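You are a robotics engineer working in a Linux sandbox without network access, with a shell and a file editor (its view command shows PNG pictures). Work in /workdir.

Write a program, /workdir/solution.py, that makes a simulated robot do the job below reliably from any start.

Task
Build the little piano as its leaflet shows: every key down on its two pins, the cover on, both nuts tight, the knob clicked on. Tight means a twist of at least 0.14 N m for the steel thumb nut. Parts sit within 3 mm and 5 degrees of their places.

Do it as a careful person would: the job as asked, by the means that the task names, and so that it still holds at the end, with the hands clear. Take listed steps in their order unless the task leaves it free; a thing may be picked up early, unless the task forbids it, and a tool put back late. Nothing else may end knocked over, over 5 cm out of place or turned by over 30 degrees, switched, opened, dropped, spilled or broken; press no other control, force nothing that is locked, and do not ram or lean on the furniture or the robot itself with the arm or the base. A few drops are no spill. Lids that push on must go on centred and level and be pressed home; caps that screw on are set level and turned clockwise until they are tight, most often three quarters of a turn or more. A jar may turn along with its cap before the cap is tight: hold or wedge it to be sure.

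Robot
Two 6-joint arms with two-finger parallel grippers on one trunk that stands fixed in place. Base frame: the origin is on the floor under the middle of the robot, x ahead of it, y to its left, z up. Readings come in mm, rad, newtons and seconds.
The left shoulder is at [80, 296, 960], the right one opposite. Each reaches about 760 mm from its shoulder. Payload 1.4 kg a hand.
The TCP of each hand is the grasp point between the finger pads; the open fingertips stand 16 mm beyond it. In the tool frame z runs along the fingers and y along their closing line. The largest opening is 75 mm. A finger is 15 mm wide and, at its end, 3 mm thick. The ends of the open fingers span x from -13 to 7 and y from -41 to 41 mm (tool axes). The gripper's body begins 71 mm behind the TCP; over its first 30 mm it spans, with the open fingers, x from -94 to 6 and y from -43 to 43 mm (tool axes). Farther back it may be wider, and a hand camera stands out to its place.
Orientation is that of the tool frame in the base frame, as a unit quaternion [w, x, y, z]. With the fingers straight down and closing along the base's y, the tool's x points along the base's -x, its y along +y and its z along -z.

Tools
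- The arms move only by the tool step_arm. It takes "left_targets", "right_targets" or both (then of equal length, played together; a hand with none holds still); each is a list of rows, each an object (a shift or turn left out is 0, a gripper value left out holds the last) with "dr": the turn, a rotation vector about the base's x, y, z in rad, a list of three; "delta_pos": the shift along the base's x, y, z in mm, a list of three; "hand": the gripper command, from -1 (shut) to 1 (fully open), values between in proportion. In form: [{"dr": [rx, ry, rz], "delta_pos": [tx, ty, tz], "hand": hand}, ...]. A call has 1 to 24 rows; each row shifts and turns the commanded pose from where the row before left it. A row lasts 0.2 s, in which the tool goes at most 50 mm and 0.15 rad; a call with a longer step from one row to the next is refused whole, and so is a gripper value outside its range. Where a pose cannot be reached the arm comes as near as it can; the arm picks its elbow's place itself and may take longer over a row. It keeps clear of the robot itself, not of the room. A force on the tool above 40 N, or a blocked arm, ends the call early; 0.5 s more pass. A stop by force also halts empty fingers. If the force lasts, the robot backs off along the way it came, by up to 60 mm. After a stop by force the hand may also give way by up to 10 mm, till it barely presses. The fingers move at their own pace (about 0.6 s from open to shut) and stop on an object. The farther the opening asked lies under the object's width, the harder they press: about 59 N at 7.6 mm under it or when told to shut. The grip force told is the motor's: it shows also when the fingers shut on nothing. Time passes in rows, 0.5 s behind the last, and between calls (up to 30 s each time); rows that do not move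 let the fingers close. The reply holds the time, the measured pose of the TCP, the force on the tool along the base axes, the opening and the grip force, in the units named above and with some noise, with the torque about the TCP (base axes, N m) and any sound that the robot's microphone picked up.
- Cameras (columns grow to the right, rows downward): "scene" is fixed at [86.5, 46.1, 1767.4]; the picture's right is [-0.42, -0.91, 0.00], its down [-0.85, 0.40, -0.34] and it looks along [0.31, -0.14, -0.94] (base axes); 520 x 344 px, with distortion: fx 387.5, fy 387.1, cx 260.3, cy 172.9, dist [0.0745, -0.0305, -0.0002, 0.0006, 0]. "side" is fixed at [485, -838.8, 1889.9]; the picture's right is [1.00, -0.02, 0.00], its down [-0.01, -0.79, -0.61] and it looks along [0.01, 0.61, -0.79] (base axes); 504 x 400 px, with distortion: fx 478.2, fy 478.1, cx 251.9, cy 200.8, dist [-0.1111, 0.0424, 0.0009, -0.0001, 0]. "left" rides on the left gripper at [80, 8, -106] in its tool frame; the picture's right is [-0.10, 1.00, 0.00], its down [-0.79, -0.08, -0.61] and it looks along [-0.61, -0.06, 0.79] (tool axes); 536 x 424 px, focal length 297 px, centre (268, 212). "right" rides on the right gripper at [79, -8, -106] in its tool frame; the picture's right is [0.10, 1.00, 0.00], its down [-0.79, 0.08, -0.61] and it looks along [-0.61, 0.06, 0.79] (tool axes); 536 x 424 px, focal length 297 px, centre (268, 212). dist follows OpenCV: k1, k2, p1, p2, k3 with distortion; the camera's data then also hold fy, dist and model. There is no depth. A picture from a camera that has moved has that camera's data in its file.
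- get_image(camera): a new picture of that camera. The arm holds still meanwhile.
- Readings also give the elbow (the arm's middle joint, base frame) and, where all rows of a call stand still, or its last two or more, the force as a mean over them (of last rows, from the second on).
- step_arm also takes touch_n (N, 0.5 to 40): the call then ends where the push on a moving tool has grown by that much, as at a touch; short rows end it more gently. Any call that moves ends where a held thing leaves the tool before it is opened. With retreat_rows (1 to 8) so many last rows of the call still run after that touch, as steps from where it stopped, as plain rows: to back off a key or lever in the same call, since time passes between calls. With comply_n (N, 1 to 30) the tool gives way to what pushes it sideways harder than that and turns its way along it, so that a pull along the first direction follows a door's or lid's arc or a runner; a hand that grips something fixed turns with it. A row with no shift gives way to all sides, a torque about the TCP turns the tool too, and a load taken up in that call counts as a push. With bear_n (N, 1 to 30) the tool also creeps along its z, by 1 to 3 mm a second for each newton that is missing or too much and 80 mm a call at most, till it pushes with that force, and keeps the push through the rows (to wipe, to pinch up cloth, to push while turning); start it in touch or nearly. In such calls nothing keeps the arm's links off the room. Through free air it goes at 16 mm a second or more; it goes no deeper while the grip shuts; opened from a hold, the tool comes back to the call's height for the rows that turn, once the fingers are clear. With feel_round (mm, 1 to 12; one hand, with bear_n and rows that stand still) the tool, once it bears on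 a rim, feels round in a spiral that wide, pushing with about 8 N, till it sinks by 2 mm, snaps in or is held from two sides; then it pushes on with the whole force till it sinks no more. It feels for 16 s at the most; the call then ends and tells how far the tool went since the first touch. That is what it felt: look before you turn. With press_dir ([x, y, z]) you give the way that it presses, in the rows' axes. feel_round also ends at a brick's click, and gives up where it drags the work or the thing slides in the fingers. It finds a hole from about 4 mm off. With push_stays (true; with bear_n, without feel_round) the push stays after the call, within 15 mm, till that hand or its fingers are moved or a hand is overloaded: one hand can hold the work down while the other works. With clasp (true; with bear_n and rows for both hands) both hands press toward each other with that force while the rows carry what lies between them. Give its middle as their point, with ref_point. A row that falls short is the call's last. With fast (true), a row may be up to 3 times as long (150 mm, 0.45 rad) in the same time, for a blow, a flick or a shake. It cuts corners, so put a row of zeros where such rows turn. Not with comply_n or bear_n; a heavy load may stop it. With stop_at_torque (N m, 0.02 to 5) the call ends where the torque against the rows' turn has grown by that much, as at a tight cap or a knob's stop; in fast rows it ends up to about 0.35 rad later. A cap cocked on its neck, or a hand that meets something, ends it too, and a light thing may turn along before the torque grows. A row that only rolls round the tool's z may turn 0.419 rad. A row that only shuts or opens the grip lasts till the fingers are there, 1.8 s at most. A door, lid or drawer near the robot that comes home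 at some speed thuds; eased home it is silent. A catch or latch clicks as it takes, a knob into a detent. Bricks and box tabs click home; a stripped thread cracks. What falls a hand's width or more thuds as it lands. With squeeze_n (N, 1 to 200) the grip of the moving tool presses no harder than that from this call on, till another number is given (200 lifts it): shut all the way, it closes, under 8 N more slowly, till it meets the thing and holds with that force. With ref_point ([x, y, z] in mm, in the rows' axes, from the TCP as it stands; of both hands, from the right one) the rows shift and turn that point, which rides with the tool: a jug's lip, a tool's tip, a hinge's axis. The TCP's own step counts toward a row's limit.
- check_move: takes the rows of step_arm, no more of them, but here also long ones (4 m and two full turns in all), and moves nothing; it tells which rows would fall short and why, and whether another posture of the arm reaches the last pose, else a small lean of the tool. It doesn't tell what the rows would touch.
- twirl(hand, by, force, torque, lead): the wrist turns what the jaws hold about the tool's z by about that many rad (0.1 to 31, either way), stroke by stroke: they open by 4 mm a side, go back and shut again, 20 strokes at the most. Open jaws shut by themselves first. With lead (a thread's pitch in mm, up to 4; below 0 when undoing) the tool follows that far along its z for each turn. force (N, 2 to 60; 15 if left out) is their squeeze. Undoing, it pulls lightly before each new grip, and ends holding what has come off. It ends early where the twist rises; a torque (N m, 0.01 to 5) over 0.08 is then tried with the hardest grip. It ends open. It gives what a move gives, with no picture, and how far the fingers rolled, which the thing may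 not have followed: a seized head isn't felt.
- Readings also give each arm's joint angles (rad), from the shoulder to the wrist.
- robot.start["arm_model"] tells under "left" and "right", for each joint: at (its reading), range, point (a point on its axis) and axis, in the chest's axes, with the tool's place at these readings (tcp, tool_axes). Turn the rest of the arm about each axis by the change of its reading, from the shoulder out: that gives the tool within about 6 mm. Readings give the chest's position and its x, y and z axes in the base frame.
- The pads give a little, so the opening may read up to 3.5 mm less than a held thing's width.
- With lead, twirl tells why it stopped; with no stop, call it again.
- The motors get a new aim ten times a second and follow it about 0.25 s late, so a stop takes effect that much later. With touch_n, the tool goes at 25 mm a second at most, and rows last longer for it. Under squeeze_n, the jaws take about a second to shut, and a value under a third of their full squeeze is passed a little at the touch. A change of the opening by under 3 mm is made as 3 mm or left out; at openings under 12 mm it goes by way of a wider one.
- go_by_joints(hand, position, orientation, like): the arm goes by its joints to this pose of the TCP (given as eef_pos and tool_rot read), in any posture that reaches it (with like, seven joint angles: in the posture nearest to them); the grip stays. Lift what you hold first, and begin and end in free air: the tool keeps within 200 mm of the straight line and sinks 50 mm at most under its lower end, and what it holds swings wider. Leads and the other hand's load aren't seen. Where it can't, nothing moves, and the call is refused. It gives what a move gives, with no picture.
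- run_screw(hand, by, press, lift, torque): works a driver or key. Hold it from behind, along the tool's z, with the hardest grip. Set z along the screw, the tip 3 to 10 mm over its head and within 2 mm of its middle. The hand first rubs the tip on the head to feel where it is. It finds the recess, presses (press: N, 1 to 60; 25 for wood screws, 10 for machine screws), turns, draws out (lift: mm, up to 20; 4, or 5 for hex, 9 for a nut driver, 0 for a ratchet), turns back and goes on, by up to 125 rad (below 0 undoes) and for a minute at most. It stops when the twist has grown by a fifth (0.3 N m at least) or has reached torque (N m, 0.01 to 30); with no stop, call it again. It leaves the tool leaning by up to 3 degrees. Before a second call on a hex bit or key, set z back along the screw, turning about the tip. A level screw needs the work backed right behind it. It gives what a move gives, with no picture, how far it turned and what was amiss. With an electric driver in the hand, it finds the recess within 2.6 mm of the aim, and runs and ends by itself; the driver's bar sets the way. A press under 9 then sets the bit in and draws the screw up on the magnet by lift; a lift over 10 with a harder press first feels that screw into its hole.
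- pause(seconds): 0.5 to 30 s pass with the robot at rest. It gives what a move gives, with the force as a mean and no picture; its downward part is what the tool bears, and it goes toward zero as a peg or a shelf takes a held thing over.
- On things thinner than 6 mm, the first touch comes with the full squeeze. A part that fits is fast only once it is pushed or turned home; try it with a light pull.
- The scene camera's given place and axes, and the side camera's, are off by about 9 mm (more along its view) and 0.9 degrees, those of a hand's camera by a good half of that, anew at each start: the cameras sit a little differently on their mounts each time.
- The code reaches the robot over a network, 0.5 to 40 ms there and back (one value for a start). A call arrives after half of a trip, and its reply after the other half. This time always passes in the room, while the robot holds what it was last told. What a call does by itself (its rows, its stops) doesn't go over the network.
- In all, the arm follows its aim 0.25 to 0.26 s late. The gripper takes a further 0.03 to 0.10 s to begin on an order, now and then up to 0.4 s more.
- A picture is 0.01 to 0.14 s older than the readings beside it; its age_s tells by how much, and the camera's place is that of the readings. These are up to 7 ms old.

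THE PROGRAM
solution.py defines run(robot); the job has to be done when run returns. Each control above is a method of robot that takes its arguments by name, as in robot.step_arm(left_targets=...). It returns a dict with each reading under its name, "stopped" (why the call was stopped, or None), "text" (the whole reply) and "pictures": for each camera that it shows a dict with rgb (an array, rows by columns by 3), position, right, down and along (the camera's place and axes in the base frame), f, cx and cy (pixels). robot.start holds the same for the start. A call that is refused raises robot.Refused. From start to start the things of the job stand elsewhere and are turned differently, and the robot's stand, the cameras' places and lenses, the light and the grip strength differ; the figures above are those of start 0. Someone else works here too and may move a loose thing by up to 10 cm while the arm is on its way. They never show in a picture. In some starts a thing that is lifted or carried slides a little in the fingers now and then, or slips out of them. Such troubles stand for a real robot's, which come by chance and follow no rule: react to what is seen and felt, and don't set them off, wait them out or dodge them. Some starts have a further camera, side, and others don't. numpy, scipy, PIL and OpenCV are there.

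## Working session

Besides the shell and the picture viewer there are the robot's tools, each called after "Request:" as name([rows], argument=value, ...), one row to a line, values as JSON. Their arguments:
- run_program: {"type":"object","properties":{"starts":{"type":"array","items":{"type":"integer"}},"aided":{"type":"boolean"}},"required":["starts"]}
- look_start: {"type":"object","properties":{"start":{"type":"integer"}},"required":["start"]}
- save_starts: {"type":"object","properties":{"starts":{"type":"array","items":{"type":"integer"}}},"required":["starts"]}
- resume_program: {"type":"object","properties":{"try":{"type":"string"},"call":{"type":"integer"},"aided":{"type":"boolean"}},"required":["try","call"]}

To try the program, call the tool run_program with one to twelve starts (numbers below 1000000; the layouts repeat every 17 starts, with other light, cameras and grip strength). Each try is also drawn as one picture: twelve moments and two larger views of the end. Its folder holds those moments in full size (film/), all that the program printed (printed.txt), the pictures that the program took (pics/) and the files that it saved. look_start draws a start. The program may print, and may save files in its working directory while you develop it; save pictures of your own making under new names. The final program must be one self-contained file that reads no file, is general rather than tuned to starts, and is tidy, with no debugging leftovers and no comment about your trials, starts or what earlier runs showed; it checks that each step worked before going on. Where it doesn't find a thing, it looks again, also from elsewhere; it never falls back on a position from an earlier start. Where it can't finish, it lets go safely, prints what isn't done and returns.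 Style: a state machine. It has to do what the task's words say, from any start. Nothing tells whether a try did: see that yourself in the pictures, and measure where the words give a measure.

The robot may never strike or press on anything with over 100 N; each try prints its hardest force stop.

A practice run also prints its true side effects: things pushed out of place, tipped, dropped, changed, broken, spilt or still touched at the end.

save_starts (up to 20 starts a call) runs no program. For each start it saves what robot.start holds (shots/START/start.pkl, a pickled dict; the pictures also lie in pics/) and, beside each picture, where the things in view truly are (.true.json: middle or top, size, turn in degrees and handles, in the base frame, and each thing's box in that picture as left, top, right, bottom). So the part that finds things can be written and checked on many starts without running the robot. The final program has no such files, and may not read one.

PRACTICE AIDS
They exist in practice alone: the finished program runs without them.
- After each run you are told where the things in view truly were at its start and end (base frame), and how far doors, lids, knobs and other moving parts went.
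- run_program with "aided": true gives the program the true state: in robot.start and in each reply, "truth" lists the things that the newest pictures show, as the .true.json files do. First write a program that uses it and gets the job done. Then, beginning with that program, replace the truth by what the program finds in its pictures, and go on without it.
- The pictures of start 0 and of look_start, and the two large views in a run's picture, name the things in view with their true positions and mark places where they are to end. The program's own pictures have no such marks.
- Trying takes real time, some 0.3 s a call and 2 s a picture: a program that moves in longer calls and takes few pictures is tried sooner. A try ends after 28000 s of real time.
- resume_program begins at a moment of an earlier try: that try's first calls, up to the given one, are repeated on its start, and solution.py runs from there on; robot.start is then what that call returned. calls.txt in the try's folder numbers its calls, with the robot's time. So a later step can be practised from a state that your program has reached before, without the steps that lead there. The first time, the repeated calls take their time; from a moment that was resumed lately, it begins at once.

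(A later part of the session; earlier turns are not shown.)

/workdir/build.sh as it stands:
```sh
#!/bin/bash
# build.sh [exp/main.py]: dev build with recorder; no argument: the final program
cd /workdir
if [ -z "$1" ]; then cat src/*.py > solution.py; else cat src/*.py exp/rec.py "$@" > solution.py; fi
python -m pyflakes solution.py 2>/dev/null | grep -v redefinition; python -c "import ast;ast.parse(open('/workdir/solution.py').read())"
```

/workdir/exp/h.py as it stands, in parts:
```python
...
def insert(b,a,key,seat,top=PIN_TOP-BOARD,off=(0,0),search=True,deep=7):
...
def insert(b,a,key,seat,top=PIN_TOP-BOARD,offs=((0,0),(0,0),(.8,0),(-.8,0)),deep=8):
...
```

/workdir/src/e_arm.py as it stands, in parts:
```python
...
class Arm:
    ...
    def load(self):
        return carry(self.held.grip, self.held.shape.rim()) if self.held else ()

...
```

```bash
cd /workdir && cat src/g_plan.py
```

```text
# --------------------------------------------------------------------------
# The leaflet's steps, the ways to hold each part, and which of them will do
# --------------------------------------------------------------------------
# A part meets its pins, stud or shaft `catch` mm over its seat and is let go `drop` mm over it.
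Step = namedtuple("Step", "shape seat catch drop")
STEPS = (
    [Step(shape, pose((x, PIN_ROW, BOARD)), PIN_TOP - BOARD, 9.0)
     for shape, x in zip((KEY_C, KEY_D, KEY_E, KEY_C, KEY_D, KEY_D, KEY_E, KEY_TOP), WHITE_X)]
    + [Step(BLACK, pose((x, PIN_ROW, BOARD)), PIN_TOP - BOARD, 8.0) for x in BLACK_X]
    + [Step(COVER, pose((0, STUDS[0][1], TOWER - 11)), STUD_TOP - TOWER, 5.0)]
    + [Step(NUT, pose((*stud, TOWER + 3)), STUD_TOP - TOWER - 3, 7.5) for stud in STUDS]
    + [Step(KNOB, pose((*SHAFT, CHEEK + 1)), SHAFT_TOP - CHEEK - 1, 0.7)])

# A grip is the tool's pose in the thing's frame as the fingers shut, and once they have turned
# the thing square. Only an exact one serves to seat a part.
GRIP = np.dtype([("pose", float, (4, 4)), ("square", float, (4, 4)),
                 ("width", float), ("cost", float), ("exact", bool)])
PITCHES = {-15: 0.6, 0: 0.2, 12: 0.0, 24: 0.1, 35: 0.5, 45: 1.5}
ROUND_PITCHES = {-28: 1.5, -15: 0.6, 0: 0.0, 15: 0.2, 30: 0.5, 45: 1.5}
ALONG_X, ALONG_Y = (0, 180), (90, -90)
PLAY_TO_PICK, PLAY_TO_SEAT = 14.0, 7.0
SPINS = np.array([0, 40, -40, 80, -80]) * DEG


def grips_at(place, width, headings, cost=0.0, pitches=PITCHES, exact=40, roll=0):
    """Grips with the fingertips at a place; up to the pitch `exact` they serve to seat the part."""
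    grips = []
    for heading, (pitch, dislike), side in itertools.product(headings, pitches.items(), {roll, -roll}):
        rotation = tool_turn(heading * DEG, pitch * DEG)
        lowest = (FINGER[2:4] * (1, 0, 1) @ rotation[2]).min()
        pad = rotation @ (0, 0, 9) * (1, 1, 0)
        square = pose(place - pad - lowest * UP, rotation)
        centre = place + 3 * UP
        rolled = pose(centre, tool_turn(heading * DEG, pitch * DEG, side * DEG) @ rotation.T) @ shifted(square, -centre)
        grips.append((rolled, square, width, cost + dislike, abs(pitch) <= exact and not roll))
    return np.array(grips, GRIP)


def white_grips(shape):
    left, right = shape.boxes[1, :, 0]
    return [grips_at(((left + right) / 2, -42, 5), right - left, ALONG_Y),
            grips_at((0, -84, 5), 20, ALONG_Y, 0.7),
            grips_at(((left + right) / 2, -42, 6.5), right - left, ALONG_Y, 2.0, roll=14)]


GRIPS = {shape: np.concatenate(grips) for shape, grips in {
    **{shape: white_grips(shape) for shape in WHITES},
    BLACK: [grips_at((0, -38, 6), 10.2, ALONG_Y), grips_at((0, -54, 6), 10.2, ALONG_Y, 0.5),
            grips_at((0, 10, 4), 10.2, ALONG_Y, 0.8, exact=-1),
            grips_at((0, -40, 7), 10.2, ALONG_Y, 1.5, roll=15), grips_at((0, -40, 10), 10.2, ALONG_Y, 2.5, roll=28)],
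    COVER: [grips_at((x, 0, 6), 50, ALONG_X, abs(x) / 80, exact=40 if abs(x) < 70 else -1)
            for x in (-95, -62, -21, 10, 62, 95)],
    NUT: [grips_at((0, 0, 4), 20.6, [0], pitches=ROUND_PITCHES, exact=0)],
    KNOB: [grips_at((0, 0, 4), 22, [0], pitches=ROUND_PITCHES, exact=15)],
    CASE: [grips_at((x, y, z), width, ALONG_Y, cost)
           for x, width in ((-103.6, 36.8), (96.6, 22.8)) for y, z, cost in ((88, 28.5, 0), (6, 15, 0))]
    + [grips_at((x, 103, 28.5), 50, ALONG_X, 0.3) for x in (-110, 96)]
    + [grips_at((x, 125.35, 28), 5.3, ALONG_X, 0.5) for x in (-60, 60)]
    + [grips_at((*stud, 44), 20.6, ALONG_Y, 3.0) for stud in STUDS],
}.items()}

TOUCH_POINTS = {**{shape: [(0, -88, 12), (shape.boxes[1, :, 0].mean(), 4, 12)] for shape in WHITES},
                BLACK: [(0, 4, 12)], NUT: [(0, 0, 15)], KNOB: [(0, 0, 17)],
                COVER: [(x, -5, 14) for x in (-76, 0, 76)]}

# A way to hold a thing: an arm, the tool's pose in the thing's frame, and the number of the grip.
Hold = namedtuple("Hold", "arm pose number")


class Planner:
    def __init__(self, bench):
        self.bench, self.arms = bench, bench.arms
        corners = np.vstack([carry(t.pose, t.shape.outline(5)) for t in bench.things])
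        self.area = ConvexHull(corners[:, :2]).equations

    @staticmethod
    def tools(arm, shape, at, phase="pose", spins=SPINS):
        """Tool poses by pose, grip and, for a round thing, by how it is taken to be turned."""
        at = np.reshape(at, (-1, 1, 4, 4))
        if not shape.turns:
            heading = np.arctan2(*(at[:, 0, :2, 3] - arm.kinematics.base[:2]).T[::-1])
            at = pose(at[..., :3, 3], turn(2, heading[:, None] + spins))
        return at[:, None] @ GRIPS[shape][phase][:, None]

    @staticmethod
    def strain(arm, tools, least=0.05):
        """A cost for poses, and those over them, that leave the joints little room."""
        room = np.minimum(*(arm.model.angles_for(shifted(tools, h * UP))[1] for h in (0, 40)))
        return np.where(room > least, 0.12 / np.maximum(room, least), np.inf)

    def costs(self, arm, shape, at, solids, play, phase="pose", spins=SPINS):
        """The cost of each grip on a thing among solids, and the tool pose for it."""
        tools, grips = self.tools(arm, shape, at, phase, spins)[0], GRIPS[shape]
        costs = self.strain(arm, tools)
        for width in np.unique(grips["width"]):
            which = np.isfinite(costs) & (grips["width"] == width)[:, None]
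            if which.any():
                _, wide, near = self.bench.clearance(arm, tools[which], min(width + play, OPEN), solids)
                costs[which] += np.where((wide > 6) & (near > 0.7), 1 / np.maximum(near, 1) + 4 / np.maximum(wide, 6), np.inf)
        costs += 0.01 * np.arange(costs.shape[1])
        return costs.min(1) + grips["cost"], tools[np.arange(len(tools)), costs.argmin(1)]

    def pick_costs(self, arm, thing, at=None, phase="pose"):
        solids = self.bench.solids([] if thing is self.bench.case else [thing])
        costs, tools = self.costs(arm, thing.shape, thing.pose if at is None else at, solids, PLAY_TO_PICK, phase)
        for hold in thing.failed_holds if at is None else ():
            if hold.arm is arm and hold.number is not None:
                costs += 2.5 * (GRIPS[thing.shape]["pose"][:, :3, 2] @ GRIPS[thing.shape]["pose"][hold.number, :3, 2] > 0.99)
        return costs, tools

    def seat_costs(self, arm, step, case=None):
        case = self.bench.case.pose if case is None else case
        before = STEPS[:[s is step for s in STEPS].index(True)]
        solids = [(CASE, case)] + [(s.shape, case @ s.seat) for s in before]
        costs, tools = self.costs(arm, step.shape, case @ shifted(step.seat, step.drop * UP), solids, PLAY_TO_SEAT,
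                                  spins=SPINS[:3] if step.shape is NUT else SPINS)
        return np.where(GRIPS[step.shape]["exact"], costs, np.inf), tools

    def can_seat(self, step, case=None):
        return any(np.isfinite(self.seat_costs(arm, step, case)[0]).any() for arm in self.arms)

    def direct(self, step, things):
        """The cheapest thing and hold that go straight to the seat, or None."""
        best = np.inf, None
        for arm in self.arms:
            seating = self.seat_costs(arm, step)[0]
            for thing in things if np.isfinite(seating).any() else ():
                costs, tools = self.pick_costs(arm, thing)
                k = np.argmin(costs + 2 * seating)
                if costs[k] + 2 * seating[k] < best[0]:
                    hold = Hold(arm, inv(thing.pose) @ tools[k], k)
                    best = costs[k] + 2 * seating[k], (thing, hold)
        return best[1]

    def inside(self, shape, poses, margin=0.0):
        """Which poses keep the shape on the patch of table where the kit lay."""
        return (carry(poses, shape.outline())[..., :2] @ self.area[:, :2].T + self.area[:, 2] < margin).all((1, 2))

    def in_the_way(self, thing, paths, margin):
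        """For each path of the thing: which loose parts it would touch, and whether it is open at all."""
        others = [t for t in self.bench.parts if t.loose and t is not thing]
        walls = self.bench.fixtures() + [(t.shape, t.pose) for t in [self.bench.case] if t is not thing]
        touched = []
        for solid in [(t.shape, t.pose) for t in others] + walls:
            gaps = outline_gaps(thing.shape, paths, [solid])
            touched.append(gaps[:, 1:].min(1) < np.minimum(margin, gaps[:, 0] - 0.5))
        touched = np.array(touched).T
        return [list(itertools.compress(others, row)) for row in touched], ~touched[:, len(others):].any(1)

    def free_spots(self, thing, keep_off=()):
        """Poses on the table that are clear of all else, and what it costs to take the thing to each."""
        shape, rng = thing.shape, self.bench.rng
        middles = np.c_[rng.uniform((150, -650), (650, 650), (6000, 2)), np.full(6000, TABLE)]
        spots = pose(middles, turn(2, rng.uniform(-math.pi, math.pi, 6000))) @ pose(-shape.middle)
        spots = spots[self.inside(shape, spots)]
        lying = [(t.shape, t.pose) for t in self.bench.things if t.loose and t is not thing]
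        gaps = outline_gaps(shape, spots, lying + self.bench.fixtures() + list(keep_off))
        spots, gaps = spots[gaps > 12][:500], np.minimum(gaps[gaps > 12][:500], 40)
        return spots, 25 / gaps + np.linalg.norm(spots[:, :3, 3] - thing.pose[:3, 3], axis=1) / 400

    def resting_spot(self, arm):
        """A free spot where the arm can lay down what it holds, or None."""
        thing = arm.held
        spots, costs = self.free_spots(thing)
        tools = spots @ inv(thing.grip)
        _, wide, near = self.bench.clearance(arm, tools, min(arm.width + PLAY_TO_PICK, OPEN), self.bench.solids([thing]))
        costs = np.where((wide > 6) & (near > 3), costs + self.strain(arm, tools), np.inf)
        return spots[costs.argmin()] if np.isfinite(costs).any() else None

    def ferry(self, thing, step=None, keep_off=()):
        """A hold and a free spot to which it takes the thing, from where it best goes on to its seat."""
        shape, picks = thing.shape, [self.pick_costs(arm, thing) for arm in self.arms]
        if not any(np.isfinite(costs).any() for costs, _ in picks):
            return None
        spots, total = self.free_spots(thing, keep_off)
        strains = [self.strain(arm, self.tools(arm, shape, spots, "square"), 0.12).min(2) for arm in self.arms]
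        there = np.hstack([strain + costs for strain, (costs, _) in zip(strains, picks)]).min(1)
        wanted = [2 * self.seat_costs(arm, step)[0] if step else GRIPS[shape]["cost"] for arm in self.arms]
        onward = np.minimum(np.hstack([s + w for s, w in zip(strains, wanted)]).min(1), 20)
        total += there + onward - np.isfinite(np.hstack(strains)).mean(1)
        for i in np.argsort(total)[:min(40, np.isfinite(total).sum())]:
            layings = [self.pick_costs(arm, thing, spots[i], "square") for arm in self.arms]
            if onward[i] < 20 and min((costs + w).min() for (costs, _), w in zip(layings, wanted)) > onward[i] + 1.5:
                continue
            both = np.array([pick[0] + laying[0] for pick, laying in zip(picks, layings)])
            side, k = np.unravel_index(both.argmin(), both.shape)
            if np.isfinite(both[side, k]):
                hold = Hold(self.arms[side], inv(thing.pose) @ picks[side][1][k], k)
                return hold, layings[side][1][k] @ inv(squared(shape, hold))
        return None

    def touch(self, arm, thing, point):
        """The easiest tool pose that sets the shut fingertips on a point of a thing, with its cost."""
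        heading = math.atan2(*(point - arm.kinematics.base)[1::-1])
        tilts, spins = np.array(list(itertools.product((-35, -20, 0, 20, 35, 44, 52), (0, 45, -45, 90, -90)))).T * DEG
        tools = fingertips_at(point, turn(2, heading) @ turn(1, -tilts) @ turn(2, spins) @ FINGERS_DOWN)
        _, wide, near = self.bench.clearance(arm, tools, SHUT, self.bench.solids([thing]))
        costs = np.where((wide > 4) & (near > 2), self.strain(arm, tools, 0.01) + tilts ** 2 + 0.2 * np.abs(spins), np.inf)
        return costs.min(), tools[costs.argmin()]

    def fetch(self, thing):
        """For a part that no grip reaches: a fingertip on it and a pull, its path and the parts in the way."""
        best = np.inf, None
        pulls = np.concatenate([length * turn(2, np.arange(0, 360, 20) * DEG)[:, :, 0] for length in (45, 80)])
        for arm, point in itertools.product(self.arms, carry(thing.pose, TOUCH_POINTS[thing.shape])):
            cost, tool = self.touch(arm, thing, point)
            if np.isinf(cost):
                continue
            paths = trails(thing, point, pulls)
            shifts = slides(thing, np.c_[pulls, 0 * pulls[:, 0]], 7)
            blockers, is_open = self.in_the_way(thing, np.concatenate([paths, shifts], 1), 8)
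            tools = (shifts[:, 2::2] @ inv(thing.pose) @ tool).reshape(-1, 4, 4)
            _, wide, near = self.bench.clearance(arm, tools, SHUT, self.bench.solids([thing]))
            is_open &= ((wide > 2) & (near > 4)).reshape(len(pulls), -1).all(1)
            onward = np.min([(self.strain(a, self.tools(a, thing.shape, paths[:, -1])).min(2)
                              + GRIPS[thing.shape]["cost"]).min(1) for a in self.arms], 0)
            far = np.linalg.norm((point + pulls - arm.kinematics.base)[:, :2], axis=1)
            costs = min(cost, 4) + np.minimum(onward, 5) + abs(far - 400) / 50 + [3 * len(b) for b in blockers]
            costs += 2 * (thing.shape is BLACK) * np.abs(unit(pulls) @ thing.pose[:3, 0])
            costs[~(is_open & self.inside(thing.shape, paths[:, -1], 25))] = np.inf
            i = costs.argmin()
            if costs[i] < best[0]:
                best = costs[i], (Hold(arm, inv(thing.pose) @ tool, None), pulls[i], paths[i], blockers[i])
        return best[1]

    def case_move(self, steps):
        """A short path for the case to where the steps can be done, and the parts in its way."""
        case, shifts = self.bench.case, np.arange(-180, 181, 20)
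        moves = np.array(list(itertools.product(shifts, shifts, [0], np.arange(-45, 46, 15) * DEG)))
        moves = moves[self.inside(CASE, slides(case, moves, 2)[:, 1], 15)]
        ends = slides(case, moves, 2)[:, 1]
        strain = np.array([self.seat_strain(step, ends) for step in steps])
        moves, strain = (a[np.isfinite(strain[0])] for a in (moves, strain.T))
        cost = np.linalg.norm(moves * (1, 1, 0, 130), axis=1) / 60 + 4 * np.minimum(strain, 1.5).max(1)
        cost += 4 * np.isinf(strain).sum(1)
        order = np.argsort(cost)[:250]
        paths = slides(case, moves[order], 7)
        blockers, is_open = self.in_the_way(case, paths, 15)
        cost = cost[order] + [1.5 * len(things) for things in blockers]
        for i in np.argsort(cost):
            if is_open[i] and self.can_seat(steps[0], paths[i, -1]):
                return paths[i], blockers[i]
        return None

    def seat_strain(self, step, cases):
        """The least strain of seating a part, reach alone considered, for many poses of the case."""
        grips = GRIPS[step.shape]
        return np.min([np.where(grips["exact"] & (grips["cost"] < 1), self.strain(
            arm, self.tools(arm, step.shape, cases @ step.seat, spins=SPINS[:3]), 0.12).min(2), np.inf).min(1) for arm in self.arms], 0)

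    def case_hold(self, path):
        """The hold that takes the case farthest along a path, and the pose that it gets to."""
        case, best = self.bench.case, (np.inf, None)
        heading = unit(carry(path[-1], CASE.middle) - case.middle)
        for arm in self.arms:
            costs, tools = self.pick_costs(arm, case)
            for k in np.nonzero(np.isfinite(costs))[0]:
                hold = Hold(arm, inv(case.pose) @ tools[k], k)
                along = path @ hold.pose
                free = np.isfinite(self.strain(arm, along)) & (self.bench.clearance(arm, along, OPEN)[1] > 0)
                last = np.argmin(np.r_[free, False]) - 1
                lever = tools[k, :3, 3] - case.middle
                cost = costs[k] - last + abs(np.cross(lever, heading)[2]) / 80 - lever @ heading / 200
                if last > 0 and cost < best[0]:
                    best = cost, (hold, path[last])
        return best[1]


def squared(shape, hold):
    """The tool's pose in the frame of a held thing, once the fingers have turned it square."""
    grip = GRIPS[shape][hold.number]
    return hold.pose @ inv(grip["pose"]) @ grip["square"]


def slides(thing, moves, count):
    """Paths on which a thing shifts, and turns about its middle, by each move (x, y, 0, yaw)."""
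    moves = moves[:, None] * np.linspace(0, 1, count)[:, None]
    return pose(thing.middle + moves[..., :3], turn(2, moves[..., 3])) @ shifted(thing.pose, -thing.middle)


def trails(thing, point, pulls, count=7):
    """Paths on which a thing trails behind a point of it that is pulled along each of the pulls."""
    arm = (thing.middle - point) * (1, 1, 0)
    behind, paths = point + np.tile(arm, (len(pulls), 1)), []
    for share in np.linspace(0, 1, count):
        ahead = point + share * pulls
        behind = ahead + unit(behind - ahead) * np.linalg.norm(arm)
        swing = np.arctan2(np.cross(arm, behind - ahead)[:, 2], (behind - ahead) @ arm + 1e-6)
        paths.append(pose(ahead, turn(2, swing * (np.linalg.norm(arm) > 15))) @ shifted(thing.pose, -point))
    return np.stack(paths, 1)


def outline_gaps(shape, poses, solids):
    """The least gap between the outline of a shape, at many poses, and those of the solids."""
    def gaps(points, t, outline):
        return box_distance(carry(t, points)[..., :2], outline[None, ::2, :2]).min(-1)

    return np.min([np.minimum(gaps(shape.rim(15), inv(at) @ poses, solid.outline()),
                              gaps(solid.outline(), inv(poses) @ at, shape.outline())) for solid, at in solids], 0)
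```

```bash
cd /workdir && cat src/h_skills.py src/i_machine.py
```

```text
# --------------------------------------------------------------------------
# What the hands do with a part
# --------------------------------------------------------------------------
TIGHT_TWIST = 0.36
RUNNING_SQUEEZE = 16
NUT_GRIP_HEIGHT = 21.0
NUT_OPENING = 38.0
SNAP_FORCE = 32.0


class Hands:
    def __init__(self, bench):
        self.bench = bench

    # ---- taking and laying down ------------------------------------------
    def reach_for(self, thing, hold, opening):
        """Brings the fingers over a thing, checking by eye that it lies as planned."""
        bench, arm, planned = self.bench, hold.arm, thing.pose
        bench.travel(arm, shifted(planned @ hold.pose, 40 * UP), opening)
        seen = thing in bench.look(arm)[1]
        if seen or not thing.misses:
            if np.abs(carry(thing.pose, thing.shape.outline()) - carry(planned, thing.shape.outline())).max() > 7:
                raise Trouble(f"the {thing.shape.name} does not lie as planned")
            arm.move(shifted(thing.pose @ hold.pose, 20 * UP), 5, rest=2)
            seen = thing in bench.look(arm)[1] or seen
        if not seen:
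            raise Lost(thing)

    def shut_on(self, thing, hold, at):
        """Lowers the fingers beside a thing at a pose and grips it; returns its pose in the tool frame."""
        arm, width = hold.arm, GRIPS[thing.shape]["width"][hold.number]
        if not arm.descend(at @ hold.pose):
            raise Trouble(f"the fingers did not get down beside the {thing.shape.name}")
        opening = arm.width
        arm.set_width(0, squeeze_n=FULL_SQUEEZE)
        if not width - 4 < arm.width < width + 2:
            found = arm.width
            arm.set_width(opening)
            raise Trouble(f"the grip on the {thing.shape.name} is {found:.0f} mm wide")
        miss = inv(hold.pose) @ inv(at) @ arm.tool
        miss[1, 3] = 0
        return inv(squared(thing.shape, hold) @ miss)

    def grasp(self, thing, hold):
        self.reach_for(thing, hold, min(GRIPS[thing.shape]["width"][hold.number] + PLAY_TO_PICK, OPEN))
        try:
            return self.shut_on(thing, hold, thing.pose)
        except Trouble:
            thing.doubt(4, 4 * DEG)
            raise

    def pick(self, thing, hold):
        hold.arm.take(thing, self.grasp(thing, hold))
        hold.arm.rise(25, 6, rest=2)
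        self.look(hold.arm)

    def look(self, arm):
        """Looks at the bench and at how the held part lies in the fingers."""
        thing, view = arm.held, self.bench.photograph(arm)
        guess, to_part = inv(arm.model.mount()) @ arm.first_grip, adjoint(inv(arm.first_grip) @ pose((0, 0, 9)))
        if thing.shape.turns:
            spreads = spread_of((1.2, 0.4, 0.8), (0.01, 0.02, 0.01)), spread_of((5, 0.6, 5), (0.015, 0.2, 0.015))
        else:
            spreads = spread_of((1.2, 0.4, 0.6), 0.003), spread_of((2, 0.6, 4), 0.003)
        fit, slid = (view.fit(thing.shape, guess, to_part @ spread @ to_part.T) for spread in spreads)
        if slid and trust(slid) > max(trust(fit) + 0.1 if fit else 0, 0.55):
            fit, arm.first_grip = slid, arm.model.mount() @ slid.pose
        if fit and trust(fit) > 0.45:
            thing.grip = arm.model.mount() @ fit.pose
        return self.bench.look(arm, view)[1]

    @staticmethod
    def let_go(arm, play=PLAY_TO_SEAT, height=35):
        """Opens a little and draws the fingers straight up."""
        arm.held = None
        arm.set_width(min(arm.width + play, OPEN))
        arm.glide(shifted(arm.tool, height * UP), 5, rest=2)

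    def lay(self, arm, spot):
        thing = arm.held
        self.bench.fly(arm, shifted(spot @ inv(thing.grip), 25 * UP))
        self.look(arm)
        arm.descend(shifted(spot @ inv(thing.grip), -0.5 * UP))
        thing.lay(thing.pose, 2, 2 * DEG)
        self.let_go(arm, PLAY_TO_PICK)
        self.bench.look(arm)

    # ---- seating ---------------------------------------------------------
    def over_seat(self, arm, step, height, offset=(0, 0)):
        """The tool pose that holds the part at a height over its seat."""
        seat = self.bench.case.pose @ shifted(step.seat, (*offset, height))
        if not step.shape.turns:
            seat = pose(seat[:3, 3], turn(2, arm.seat_yaw))
        return seat @ inv(arm.held.grip)

    def bring(self, arm, step, offset):
        """Brings the held part close over its seat and looks at both; the cover first peeks past it."""
        for height in (30, 14):
            aside = (0, -height - 26) if step.shape is COVER else (0, 0)
            goal = self.over_seat(arm, step, step.catch + height, np.add(offset, aside))
            if arm.model.angles_for(goal)[1] < 0:
                raise Trouble(f"the seat of the {step.shape.name} is out of reach in this grip")
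            if np.linalg.norm((goal - arm.tool)[:2, 3]) > 65 or (goal[:3, :3] * arm.tool[:3, :3]).sum() < 2.95:
                self.bench.fly(arm, goal)
            else:
                arm.move(goal, 5, rest=2)
            if self.bench.case not in self.look(arm):
                raise Lost(self.bench.case)
        if step.shape is COVER:
            arm.move(self.over_seat(arm, step, step.catch + 12, offset), 4, rest=2)
            self.look(arm)

    def off_seat(self, thing, step):
        """How far the bores of a part lie beside their places, and how high over them."""
        bores = step.shape.bores
        error = carry(thing.pose, bores) - carry(self.bench.case.pose @ step.seat, bores)
        return np.linalg.norm(error[:, :2], axis=1).max(), error[:, 2].max()

    def thread(self, arm, step):
        """Lowers the held part over its pins, studs or shaft till they guide it."""
        guided = step.catch - min(4.0, (step.catch - step.drop) / 2)
        for offset in ((0, 0), (0, 0), (0.8, 0), (-0.8, 0), (0, 0.8)):
            self.bring(arm, step, offset)
            arm.descend(self.over_seat(arm, step, step.drop, offset), step.catch - step.drop)
            for radius in (3.0, 5.0, None):
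                self.look(arm)
                beside, height = self.off_seat(arm.held, step)
                if beside > 4.5 or height < min(step.drop + 2, guided) or radius is None:
                    break
                if height > guided:
                    arm.orbit(radius)
                else:
                    arm.rock(arm.held.pose[:3, 3], 2.5 * DEG if step.shape is not COVER else 0.7 * DEG)
                arm.descend(self.over_seat(arm, step, step.drop, offset), step.catch + 5)
            if beside < 3.5 and height < guided:
                return
            arm.relax()
            arm.rise(step.catch + 20 - height, 4)
        raise Trouble(f"the {step.shape.name} does not go into its seat")

    def press_down(self, thing, hold):
        """Presses the shut fingertips on a part on the case; returns how high it lies over its seat."""
        arm = hold.arm
        spot = carry(thing.pose, (*carry(hold.pose, (0, 0, 9))[:2], thing.shape.height))
        goal = fingertips_at(spot, arm.tool[:3, :3])
        for radius in (3.0, 4.5, None):
            arm.move(shifted(goal, 18 * UP), 4, width=0, rest=2)
            arm.glide(shifted(goal, -arm.give(4.0) * UP), 2.5, rest=2)
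            height = (arm.tool - goal)[2, 3]
            if height < 2 or radius is None:
                break
            arm.orbit(radius)
        arm.move(shifted(goal, 32 * UP), 6, rest=2)
        return height

    def measure(self, arm, view, thing):
        """How far the bores of a part on the case are seen from their places; None if it is not seen."""
        guess = inv(arm.camera) @ thing.pose
        tilt = 0.03 if thing.shape.turns else 0.003
        fit = view.fit(thing.shape, guess, spread_of((0.6, 0.6, 4), (tilt, tilt, tilt / 3)),
                       self.bench.hiding(arm.camera, [thing]))
        if not fit or trust(fit) < 0.5:
            return None
        return np.linalg.norm(carry(fit.pose, thing.shape.bores) - carry(guess, thing.shape.bores), axis=1).max()

    def snap_on(self, arm):
        """Pushes the held knob down, harder and harder, till it is heard to snap."""
        while not any(sound in arm.sounds for sound in ("snap", "click")):
            if arm.force[2] > SNAP_FORCE or -arm.lead[2] > arm.give(SNAP_FORCE + 4):
                break
            if not arm.nudge(-arm.give(2.5) * UP, rest=2):
                break
        arm.play(list(np.linspace(arm.aim, arm.stance.q, 5)[1:]), rest=1)
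        return any(sound in arm.sounds for sound in ("snap", "click"))

    # ---- screwing --------------------------------------------------------
    def sweep(self, arm, nut):
        """Upright tool poses round a nut, clockwise as far as there is room, and which of them is the present one."""
        centre = carry(nut.pose, NUT_GRIP_HEIGHT * UP)
        heading = math.atan2(*(centre - arm.kinematics.base)[1::-1])
        tools = pose(centre, tool_turn(heading + np.arange(120, -121, -7.5) * DEG))
        room, wide, _ = self.bench.clearance(arm, tools, NUT_OPENING)
        now = np.argmax(tools[:, :3, 0] @ arm.tool[:3, 0])
        shut_off = np.r_[-1, np.nonzero((room < 0.07) | (wide < 4))[0], len(tools)]
        first, last = shut_off[shut_off < now].max() + 1, shut_off[shut_off > now].min()
        return tools[first:last], now - first

    def wrench(self, arm, nut, angle):
        """Turns the gripped nut on by small steps and at most an angle; True once it takes the full twist."""
        arm.set_width(0, squeeze_n=FULL_SQUEEZE)
        twists = [0.0]
        for count in range(int(angle / (1.5 * DEG))):
            arm.sway(np.zeros((1, 3)), [-1.5 * DEG * UP], nut.middle)
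            twists.append(arm.torque[2])
            if min(twists[-2:]) > TIGHT_TWIST or (count > 5 and max(twists[-3:]) < 0.1):
                break
        arm.relax()
        return min(twists[-2:]) > TIGHT_TWIST

    def screw(self, arm, nut):
        """Turns a nut that the fingers hold on its stud clockwise, stroke by stroke, till it is tight."""
        turned = 0.0
        for _ in range(70):
            tools, now = self.sweep(arm, nut)
            arm.set_width(0, squeeze_n=RUNNING_SQUEEZE)
            if not 17 < arm.width < 23:
                raise Trouble(f"the grip on the nut is {arm.width:.0f} mm wide")
            start = arm.stance.q[5]
            tools[:, 2, 3] = arm.tool[2, 3] - arm.give(2.5)
            free = arm.play(list(arm.model.angles_for(tools[now + 1:])[0]), rest=1, stop_at_torque=0.12)
            left = (len(tools) - 1 - now) * 7.5 * DEG - (start - arm.stance.q[5])
            tight = (not free or arm.torque[2] > 0.15) and left > 0.1 and self.wrench(arm, nut, left)
            turned += start - arm.stance.q[5]
            arm.relax()
            arm.set_width(NUT_OPENING, squeeze_n=FULL_SQUEEZE)
            if tight or turned > 24 * math.pi:
                return tight
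            self.bench.look(arm)
            tools, now = self.sweep(arm, nut)
            arm.play(list(arm.model.angles_for(tools[:now + 1][::-1])[0]), rest=1)
        return False

    # ---- sliding ---------------------------------------------------------
    def slide_case(self, hold, goal):
        """Takes the case by a wall and slides it over the table."""
        arm, case = hold.arm, self.bench.case
        grip = self.grasp(case, hold)
        for _ in range(14):
            at = arm.tool @ grip
            shift, spin = (goal @ inv(grip) - arm.tool)[:3, 3] * (1, 1, 0), wrap(yaw_of(goal) - yaw_of(at))
            far = np.linalg.norm(shift) + 100 * abs(spin)
            if far < 8 or np.linalg.norm(arm.lead) > 45:
                break
            share = min(1, 25 / far)
            if not arm.glide(pose(arm.tool[:3, 3] + share * shift, turn(2, share * spin) @ arm.tool[:3, :3]), 4):
                break
        arm.relax()
        case.lay(arm.tool @ grip, 4, 3 * DEG)
        self.let_go(arm, PLAY_TO_PICK)
        if case not in self.bench.look(arm)[1]:
            raise Lost(case)

    def pull(self, thing, hold, pull, end):
        """Sets the shut fingertips on a part and draws it over the table."""
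        arm, start = hold.arm, thing.pose
        self.reach_for(thing, hold, 0.0)
        arm.descend(thing.pose @ hold.pose)
        goal, force = shifted(arm.tool, pull), 6.0 if thing.shape is COVER else 3.0
        for _ in range(10):
            rest = (goal - arm.tool)[:3, 3] * (1, 1, 0)
            if np.linalg.norm(rest) < 6 or (goal - arm.tool)[2, 3] > 7:
                break
            arm.nudge(np.clip(-arm.give(force) - arm.lead[2], -35, 3) * UP)
            arm.glide(shifted(arm.tool, rest * min(1, 18 / np.linalg.norm(rest))), 3)
        arm.relax()
        arm.rise(40, 6, rest=2)
        view = self.bench.photograph(arm)
        for guess in (end, shifted(start, pull / 2), start):
            thing.lay(guess, 14, 12 * DEG)
            thing.misses = 0
            if thing in self.bench.look(arm, view)[1]:
                thing.doubt(5, 3 * DEG)
                return
        raise Lost(thing)


# --------------------------------------------------------------------------
# The state machine
# --------------------------------------------------------------------------
class State(enum.Enum):
    ORIENT = "learn where the case and the arms are"
    SURVEY = "find the parts"
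    CHOOSE = "choose the next move"
    MOVE_CASE = "slide the case within reach"
    FERRY = "carry a part to a handier spot"
    FETCH = "draw a part within reach"
    MOUNT = "take a part to its seat"
    SET_DOWN = "let a key or the cover down on its seat"
    TIGHTEN = "screw a nut tight"
    PRESS = "press the knob home"
    PUT_BACK = "lay a held part down again"
    FIND_CASE = "find the case again"
    FINISH = "let go, clear the hands and tell what is not done"
    END = "end"


class Assembly:
    def __init__(self, robot):
        self.bench = Bench(robot)
        self.hands, self.planner = Hands(self.bench), None
        self.count, self.plan, self.troubles, self.focus, self.failure = 0, None, 0, None, None

    @property
    def step(self):
        return STEPS[self.count]

    def run(self, state=State.ORIENT):
        while state is not State.END:
            try:
                state = getattr(self, state.name.lower())()
            except Trouble as trouble:
                state = self.recover(state, trouble)

    def orient(self):
        bench = self.bench
        as_pictured = bench.find_case()
        case = bench.case
        for arm in sorted(bench.arms, key=lambda a: np.linalg.norm(a.kinematics.base - case.middle)):
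            if not bench.calibrate(arm):
                raise Trouble(f"the {arm.side} hand's camera does not show the case")
            bench.scene_error = case.pose @ inv(as_pictured)
        bench.shots = None
        return State.SURVEY

    def survey(self):
        if self.focus is None:
            self.bench.survey(self.bench.case.middle)
        else:
            self.bench.survey(self.focus, 120.0)
        self.planner = self.planner or Planner(self.bench)
        return State.CHOOSE

    def choose(self):
        if self.count == len(STEPS):
            return State.FINISH
        planner, step = self.planner, self.step
        needed = STEPS[self.count:] if step.shape is COVER else [step]
        if not all(planner.can_seat(s) for s in needed):
            return self.choose_case_move()
        things = [t for t in self.bench.parts if t.loose and t.shape is step.shape and t.sightings]
        if not things:
            raise Trouble(f"no {step.shape.name} was found")
        if plan := planner.direct(step, things):
            self.plan = plan
            return State.MOUNT
        return self.choose_relocation(things, step)

    def choose_case_move(self):
        move = self.planner.case_move(STEPS[self.count:])
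        if move is None:
            raise Trouble(f"the seat of the {self.step.shape.name} is out of reach")
        path, blockers = move
        if blockers:
            return self.choose_relocation(blockers, None, [(CASE, at) for at in path])
        self.plan = self.planner.case_hold(path)
        if self.plan is None:
            raise Trouble("the case is out of reach")
        return State.MOVE_CASE

    def choose_relocation(self, things, step, keep_off=(), depth=2):
        for thing in things:
            if plan := self.planner.ferry(thing, step, keep_off):
                self.plan = thing, *plan
                return State.FERRY
        for thing in things if depth else ():
            if plan := self.planner.fetch(thing):
                hold, pull, path, blockers = plan
                if blockers:
                    return self.choose_relocation(blockers, None, [(thing.shape, at) for at in path], depth - 1)
                self.plan = thing, hold, pull, path[-1]
                return State.FETCH
        raise Trouble(f"the {things[0].shape.name} is out of reach")

    def move_case(self):
        self.hands.slide_case(*self.plan)
        return State.CHOOSE

    def ferry(self):
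        thing, hold, spot = self.plan
        self.hands.pick(thing, hold)
        self.hands.lay(hold.arm, spot)
        return State.CHOOSE

    def fetch(self):
        self.hands.pull(*self.plan)
        return State.CHOOSE

    def mount(self):
        thing, hold = self.plan
        self.hands.pick(thing, hold)
        if not thing.shape.turns:
            costs, tools = self.planner.seat_costs(hold.arm, self.step)
            hold.arm.seat_yaw = yaw_of(tools[costs.argmin()] @ inv(hold.pose))
        return {NUT: State.TIGHTEN, KNOB: State.PRESS}.get(thing.shape, State.SET_DOWN)

    def put_on_case(self, thing):
        thing.holder.held = None
        thing.holder, thing.carrier, thing.seat = None, self.bench.case, self.step.seat

    def step_done(self):
        self.count, self.troubles, self.plan = self.count + 1, 0, None
        return State.CHOOSE

    def set_down(self):
        thing, hold = self.plan
        hands, arm = self.hands, hold.arm
        hands.thread(arm, self.step)
        self.put_on_case(thing)
        hands.let_go(arm, height=24)
        height = hands.press_down(thing, hold)
        if thing.shape is COVER:
            height = max(height, (hands.measure(arm, self.bench.look(arm)[0], thing) or 0) - 2)
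        if -4 < height < 2:
            return self.step_done()
        if height < 0:
            raise Dropped(thing)
        arm.set_width(min(arm.held_width + PLAY_TO_SEAT + 2, OPEN))
        arm.take(thing, hands.shut_on(thing, hold, shifted(thing.pose, max(height, self.step.drop) * UP)))
        arm.rise(25, 4)
        raise Trouble(f"the {thing.shape.name} stuck {height:.0f} mm over its seat")

    def tighten(self):
        nut, hold = self.plan
        if hold.arm.held:
            self.hands.thread(hold.arm, self.step)
            self.put_on_case(nut)
        tight = self.hands.screw(hold.arm, nut)
        hold.arm.rise(30, 5, rest=2)
        off = self.hands.measure(hold.arm, self.bench.look(hold.arm)[0], nut)
        if not tight or (off or 0) > 3:
            raise Trouble("the nut does not get tight on the cover")
        return self.step_done()

    def press(self):
        knob, hold = self.plan
        self.hands.thread(hold.arm, self.step)
        if not self.hands.snap_on(hold.arm):
            hold.arm.rise(25, 4)
            raise Trouble("the knob does not click on")
        self.put_on_case(knob)
        self.hands.let_go(hold.arm, PLAY_TO_PICK)
        return self.step_done()

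    def put_back(self):
        for arm in self.bench.arms:
            if arm.held:
                spot = self.planner.resting_spot(arm)
                if spot is None:
                    raise Trouble(f"there is no room to lay the {arm.held.shape.name} down")
                self.hands.lay(arm, spot)
        return State.FINISH if self.failure else State.CHOOSE

    def find_case(self):
        self.bench.find_case()
        return State.PUT_BACK

    def finish(self):
        for arm in self.bench.arms:
            self.bench.park(arm)
        if self.count < len(STEPS):
            print(f"Stopped because {self.failure}. Not done:", ", ".join(s.shape.name for s in STEPS[self.count:]))
        return State.END

    def recover(self, state, trouble):
        """Chooses the state that mends a trouble, or gives up after too many in one step."""
        bench = self.bench
        self.troubles += 1
        if state is State.FINISH or self.troubles > 14:
            return State.END
        if self.troubles > 10 or self.planner is None or state is State.TIGHTEN and not self.plan[1].arm.held:
            self.failure = self.failure or trouble
        if state in (State.MOUNT, State.FERRY):
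            self.plan[0].failed_holds.append(self.plan[1])
        thing = getattr(trouble, "thing", None)
        if thing is bench.case and thing:
            return State.FIND_CASE
        if thing:
            self.focus = thing.middle * (1, 1, 0) + TABLE * UP
            bench.parts.remove(thing)
            if thing.holder:
                thing.holder.held = None
        if any(arm.held for arm in bench.arms):
            return State.PUT_BACK
        if self.failure:
            return State.FINISH
        return State.SURVEY if thing or state is State.CHOOSE else State.CHOOSE


def run(robot):
    Assembly(robot).run()
```

```bash
cd /workdir && cat exp/rec.py nt.sh tr.py u3.py pm.py dev.py sub.py bed.py t5.py; ls runs | tail -8; ls runs/019* | head -30; grep -h -i "heard" runs/019*/log* 2>/dev/null | head -3
```

```text
import pickle,time,traceback,sys,os,io
np.set_printoptions(suppress=True,linewidth=200,precision=2)
class Rec:
    def __init__(s,robot):
        s.base=0;s.r=robot;s.start=robot.start;s.Refused=robot.Refused;s.log=[('start',{},robot.start)];s.notes=[];s.t0=time.time();s.off=type(robot).__name__=='Off'
    def __getattr__(s,name):
        def call(**kw):
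            try: o=getattr(s.r,name)(**kw)
            except s.Refused as e: s.log.append((name,kw,str(e)));raise
            s.log.append((name,kw,o))
            if o.get('stopped') and 'touch_n' not in kw: say('  stopped:',name,o['stopped'])
            return o
        return call
    def save(s):
        if not s.off: pickle.dump(s.log,open('log.pkl','wb'));open('notes.txt','w').write('\n'.join(s.notes))
REC=None
def say(*a,loud=False):
    f=io.StringIO();print(f'[{len(REC.log)-1+getattr(REC,"base",0)} {time.time()-REC.t0:.0f}s]',*[round(float(x),2) if isinstance(x,(float,np.floating)) else x for x in a],file=f,end='');REC.notes.append(f.getvalue())
    if loud or REC.off: print(f.getvalue())
class _P(pickle.Pickler):
    def persistent_id(s,o):
        if isinstance(o,Rec): return 'robot'
        if isinstance(o,(Shape,type)):
            for k,v in globals().items():
                if v is o and (isinstance(o,Shape) or o.__module__==Rec.__module__): return k
class _U(pickle.Unpickler):
    def persistent_load(s,k): return REC if k=='robot' else globals()[k]
def checkpoint(b):
    if not REC.off: _P(open(f'ck{len(REC.log)-1}.pkl','wb')).dump(b)
    say('checkpoint')
def restore(f): return _U(open(f,'rb')).load()
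def run(robot):
    global REC
    REC=Rec(robot)
    try: main(REC)
    except Exception as e:
        if REC.off: raise
        print(traceback.format_exc()[-900:])
    finally: REC.save()
cat runs/$1*/notes.txt | sed 's/ [0-9]*s\]/]/; s/  */ /g; s/\[ /[/g; s/ \]/]/g' | cut -c1-${2:-120}; echo
# tr.py run lo hi : per call true-ish tool position, commanded shift, force
from dev import *
import re
d=glob.glob('runs/'+sys.argv[1]+'*')[0];lo,hi=int(sys.argv[2]),int(sys.argv[3]);L=pickle.load(open(d+'/log.pkl','rb'))
base=int(re.findall(r'\[(\d+)',open(d+'/notes.txt').read())[0]) if L[0][2]['time_s']>.01 else 0
cks=sorted((int(re.findall(r'ck(\d+)',f)[0]),f) for f in glob.glob(d+'/ck*.pkl'));f=([f for n,f in cks if n>=hi] or [cks[-1][1]])[0];m=restore(f);b=m.bench
for i in range(lo,hi+1):
    n,kw,o=L[i-base]
    if n=='get_image' or isinstance(o,str): print(i,n,o if isinstance(o,str) else '');continue
    side=kw.get('hand') or ('left' if 'left_targets' in kw else 'right');a=b.arms[side=='right'];a.read(o);rows=kw.get(side+'_targets',[])
    s=np.sum([r['delta_pos'] for r in rows],0) if rows else n
    tip=carry(a.tool,np.vstack([x[2:5] for x in finger_outlines(a.width)]))[:,2].min()-TABLE
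    print(i,side[0],len(rows),np.round(s,1) if rows else n,a.tool[:3,3].round(1),'tip',round(tip,1),'w',a.width,'F',a.force.round(0),o['stopped'] or '')
from dev import *
d=glob.glob('runs/'+sys.argv[1]+'*')[0];L=pickle.load(open(d+'/log.pkl','rb'))
std=('time_s','left_','right_','chest','left joints','right joints')
for i,(n,kw,o) in enumerate(L):
    if isinstance(o,str): print(i,n,o);continue
    if n=='get_image' or n=='start': continue
    ex=[l for l in o['text'].split('\n') if l.strip() and not l.startswith(std)]
    if ex or n=='twirl':
        s=kw.get('hand') or ('left' if 'left_targets' in kw else 'right')
        print(i,n,o['time_s'],o[s+'_eef_pos'],o[s+'_width'],' | '.join(ex)[:330])
# pm.py run cols scale i j k ... : montage of the n-th pictures of a run (upright); optional crop via env CROP=x0,y0,x1,y1
from dev import *
L=pickle.load(open(glob.glob('runs/'+sys.argv[1]+'*')[0]+'/log.pkl','rb'));P={i:list(o['pictures'].values())[0]['rgb'] for i,(n,k,o) in enumerate(L) if n=='get_image'}
K=list(P);ims=[];sc=float(sys.argv[3]);c=[int(x) for x in os.environ.get('CROP','0,0,536,424').split(',')]
for a in sys.argv[4:]:
    i=K[int(a)] if int(a)<0 else int(a);im=cv2.rotate((255*(P[i][...,::-1]/255)**.75).astype(np.uint8),cv2.ROTATE_180)[c[1]:c[3],c[0]:c[2]];im=cv2.resize(im,None,fx=sc,fy=sc,interpolation=cv2.INTER_CUBIC);cv2.putText(im,str(i),(3,14),0,.5,(0,255,255),1);ims.append(im)
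cv2.imwrite('v/a.png',mont(ims,int(sys.argv[2])))
import glob,pickle,sys,time,json
import numpy as np
np.set_printoptions(suppress=True,linewidth=200,precision=2)
from mont import mont
for _f in sorted(glob.glob('/workdir/src/*.py')): exec(compile(open(_f).read(),_f,'exec'))
def drawfit(im,view,shape,at,others=(),sc=2,col=(0,255,0)):
    s,_=view.visible(shape,at,others)
    if len(s):
        for u in (view.project(view.trace(s,at)[0])+.5)*sc-.5: cv2.circle(im,tuple((u*16).astype(int).tolist()),14,col,-1,cv2.LINE_AA,4)
def canvas(view,sc=2,g=0.75):
    return cv2.resize((255*(view.rgb[...,::-1]/255)**g).astype(np.uint8),None,fx=sc,fy=sc,interpolation=cv2.INTER_CUBIC)
def label(im,view,p,t,sc=2):
    u=view.project(p)*sc;return (im.shape[1]-int(u[0]),im.shape[0]-int(u[1])),t
def truth(s):
    th={}
    for f in glob.glob(f'/workdir/shots/{s%17}/pics/*.true.json'):
        for t in json.load(open(f))['things']: th[(t['name'],tuple(t['centre']))]=t
    return list(th.values())
def truepose(t,shape):
    return flat_pose(*t['centre'][:2],740,t['yaw']*DEG)@pose(-shape.middle)
exec(open('/workdir/exp/rec.py').read())
def load(d,ck=None):
    import re
    L=pickle.load(open(d+'/log.pkl','rb'))
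    ck=ck or max(glob.glob(d+'/ck*.pkl'),key=lambda f:int(re.findall(r'ck(\d+)',f)[0]))
    return L,restore(ck)
def views(L,b,lo=0,hi=10**9):
    """yields (call,arm,view) with arm.stance set"""
    for a in b.arms: a.read(L[0][2])
    for i,(n,kw,o) in enumerate(L):
        if isinstance(o,str): continue
        if 'left_eef_pos' in o:
            for a in b.arms: a.read(o)
        if n=='get_image' and kw['camera'] in('left','right') and lo<=i<=hi:
            a=b.arms[kw['camera']=='right'];v=View(o['pictures'][a.side]);v.mask_gripper(a.model.mount(),a.width);yield i,a,v
def up(im,t=''):
    im=cv2.rotate(im,cv2.ROTATE_180);cv2.putText(im,str(t),(3,14),0,.5,(0,255,255),1);return im
def sub(f,a,b,n=1):
    f='/workdir/src/'+f if not f.startswith(('/','exp')) else f
    s=open(f).read();assert s.count(a)>=1,(f,a);open(f,'w').write(s.replace(a,b) if n==0 else s.replace(a,b,n))
def subdef(f,name,new,indent='    '):
    """replace a whole def"""
    import re
    f='/workdir/src/'+f;L=open(f).read().split('\n');i=[k for k,l in enumerate(L) if l.startswith(f'{indent}def {name}(')];assert len(i)==1,(name,i);i=i[0];j=i+1
    while j<len(L) and (not L[j].strip() or L[j].startswith(indent+' ')): j+=1
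    while not L[j-1].strip(): j-=1
    if L[i-1].strip().startswith('@'): i-=1
    L[i:j]=new.strip('\n').split('\n') if new else []
    s='\n'.join(L)
    if not new: s=s.replace('\n\n\n'+indent+'def','\n\n'+indent+'def') if indent else s.replace('\n\n\n\n\n','\n\n\n')
    open(f,'w').write(s)
from dev import *
class Fake:
    def __init__(s,n): s.start=pickle.load(open(f'/workdir/shots/{n}/start.pkl','rb'))
LEAF={}
def make(n,seed=None):
    rng=np.random.default_rng(seed);b=Bench(Fake(n));T=truth(n);cf=f'/workdir/v/leaf{n}.pkl'
    tc=[t for t in T if 'case' in t['name']][0];b.case=Thing(b.belief,CASE,truepose(tc,CASE))
    if not os.path.exists(cf):
        p=b.robot.start['pictures']['scene'];v=View(p);pickle.dump(v.locate(LEAFLET,camera_pose(p),table_spots(b.case.pose[:2,3],420,8),(),b.case.pose[:3,3]),open(cf,'wb'))
    b.leaflet=pickle.load(open(cf,'rb'))
    if b.leaflet is None: b.leaflet=load('runs/014_start5')[1].leaflet
    W=[KEY_C,KEY_D,KEY_E,KEY_C,KEY_D,KEY_D,KEY_E,KEY_TOP]
    for t in T:
        s=W.pop(rng.integers(len(W))) if 'white piano' in t['name'] and W else {'black piano key':BLACK,'grey key cover':COVER,'steel thumb nut':NUT}.get(t['name'])
        if s: b.parts.append(Thing(b.belief,s,truepose(t,s)))
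    for t in b.parts: t.sightings=1
    P=Planner(b)
    while b.missing():
        s=b.missing()[0];at=flat_pose(*rng.uniform((150,-550),(700,550)),TABLE,rng.uniform(0,6.3))
        if P.inside(s,at[None])[0] and outline_gaps(s,at[None],b.solids())[0]>25: b.parts.append(Thing(b.belief,s,at));b.parts[-1].sightings=1
    if seed is not None:
        for a in b.arms:
            for ix in (a.model.offset,a.model.footing): b.belief.mean[ix]=b.belief.first_sigma[ix]*rng.standard_normal(6)*.8
    return b,P
def draw(b,P,extra=(),t=''):
    im=np.full((400,560,3),255,np.uint8);f=lambda p:np.c_[280-p[:,1]*.4,390-p[:,0]*.4].astype(np.int32)
    for s,at in b.fixtures(): cv2.polylines(im,[f(carry(at,s.outline()))],True,(200,150,0))
    for x in b.things: cv2.polylines(im,[f(carry(x.pose,x.shape.outline()))],True,(0,0,255) if x is b.case else (0,0,0) if x.shape is BLACK else (0,140,0));cv2.circle(im,tuple(f(x.pose[None,:3,3])[0].tolist()),1,(0,0,0))
    for s,at in extra: cv2.polylines(im,[f(carry(at,s.outline()))],True,(255,0,255))
    for a in b.arms: cv2.circle(im,tuple(f(a.kinematics.base[None])[0].tolist()),int(490*.4),(200,200,200))
    cv2.putText(im,str(t),(3,14),0,.5,(0,0,0),1);return im
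if __name__=='__main__':
    ims=[]
    for n in range(17):
        b,P=make(n);t0=time.time()
        seats=''.join('.LRB'[sum(np.isfinite(P.seat_costs(a,s)[0]).any()<<k for k,a in enumerate(b.arms))] for s in STEPS)
        no=[t for t in b.things if not any(np.isfinite(P.pick_costs(a,t)[0]).any() for a in b.arms)]
        print(n,seats,b.case.middle[:2].round(),round(yaw_of(b.case.pose)/DEG),[(t.shape.name[:5],int(min(np.linalg.norm((t.middle-a.kinematics.base)[:2]) for a in b.arms))) for t in no],round(time.time()-t0,1))
        ims.append(cv2.resize(draw(b,P,[(t.shape,t.pose) for t in no],n),None,fx=.7,fy=.7,interpolation=cv2.INTER_AREA))
    cv2.imwrite('v/a.png',mont(ims,4))
from bed import *
for n in [int(x) for x in sys.argv[2:]] or range(17):
    b,P=make(n,None if sys.argv[1]=='-' else n+int(sys.argv[1]));m=Assembly.__new__(Assembly);m.bench=b;m.planner=P;m.count=0;t0=time.time();out=[]
    for it in range(70):
        try: s=m.choose()
        except Trouble as e: out.append(f'!!{m.count} {e}');break
        p=m.plan
        if s is State.FINISH: break
        if s is State.MOUNT: p[0].carrier=b.case;p[0].seat=m.step.seat;m.count+=1;out.append(p[1].arm.side[0].upper())
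        if s is State.FERRY: p[0].lay(p[2],1,.01);out.append('f' if p[0].shape is m.step.shape else 'c')
        if s is State.FETCH: p[0].lay(p[3],1,.01);out.append(f'<{p[0].shape.name[:3]}{180-tilt_of(p[1].pose)/DEG:.0f}>')
        if s is State.MOVE_CASE: out.append(f'M({np.linalg.norm(carry(p[1],CASE.middle)-b.case.middle):.0f},{wrap(yaw_of(p[1])-yaw_of(b.case.pose))/DEG:.0f})');b.case.lay(p[1],1,.01)
    print(n,''.join(out),round(time.time()-t0),flush=True)
017_start1
018_start11
018_start13
018_start16
018_start19
018_start2
018_start33
019_start19
calls.txt
ck263_554.20.pkl
ck432_835.40.pkl
ck476_890.30.pkl
ck494_909.70.pkl
film
film.png
log.pkl
notes.txt
pics
printed.txt
solution.py
```

```bash
cd /workdir && python - <<'E'
import pickle,glob
f=sorted(glob.glob('runs/019*/log.pkl'))
print(f)
import sys
sys.path.insert(0,'.')
L=pickle.load(open(f[0],'rb'))
print(type(L), len(L))
try:
    log=L['log'] if isinstance(L,dict) else L
except Exception as e: print(e)
keys=set()
for x in log:
    try: keys|=set(x[2].keys())
    except Exception as e: pass
print(keys)
E
```

```text
['runs/019_start19/log.pkl']
<class 'list'> 320
{'right_finger_force', 'left_elbow', 'right_eef_pos', "left joints allow a turn about the tool's z of", 'right_width', 'left_joint angles', 'chest axes', 'taken', 'right_wrist_torque', 'text', 'left_tool_rot', 'arm_model', 'chest position', 'time_s', 'pictures', 'right_tool_rot', 'right_elbow', 'right_joint angles', 'left_width', 'left_wrist_torque', 'left_eef_pos', 'left_mean force', 'left_finger_force', 'stopped in row 3 (left hand)', 'stops so far', 'left_wrist_force', "right joints allow a turn about the tool's z of", 'right_mean force', 'heard', 'stopped', 'right_wrist_force'}
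```

```bash
cd /workdir && python - <<'E'
import pickle,glob
L=pickle.load(open(glob.glob('runs/019*/log.pkl')[0],'rb'))
for k in ('heard','taken','stops so far','stopped in row 3 (left hand)'):
    print(k,[x[2][k] for x in L if not isinstance(x[2],str) and k in x[2]][:3])
E
sed -i 's/^SKIP=.*/SKIP=(39,40,41,45,46,48)/' exp/go.py && ./build.sh exp/go.py
```

```text
heard ['snap']
taken ['', '', '']
stops so far [1, 1, 1]
stopped in row 3 (left hand) ['the arm was blocked; the commanded pose is now the measured one']
```

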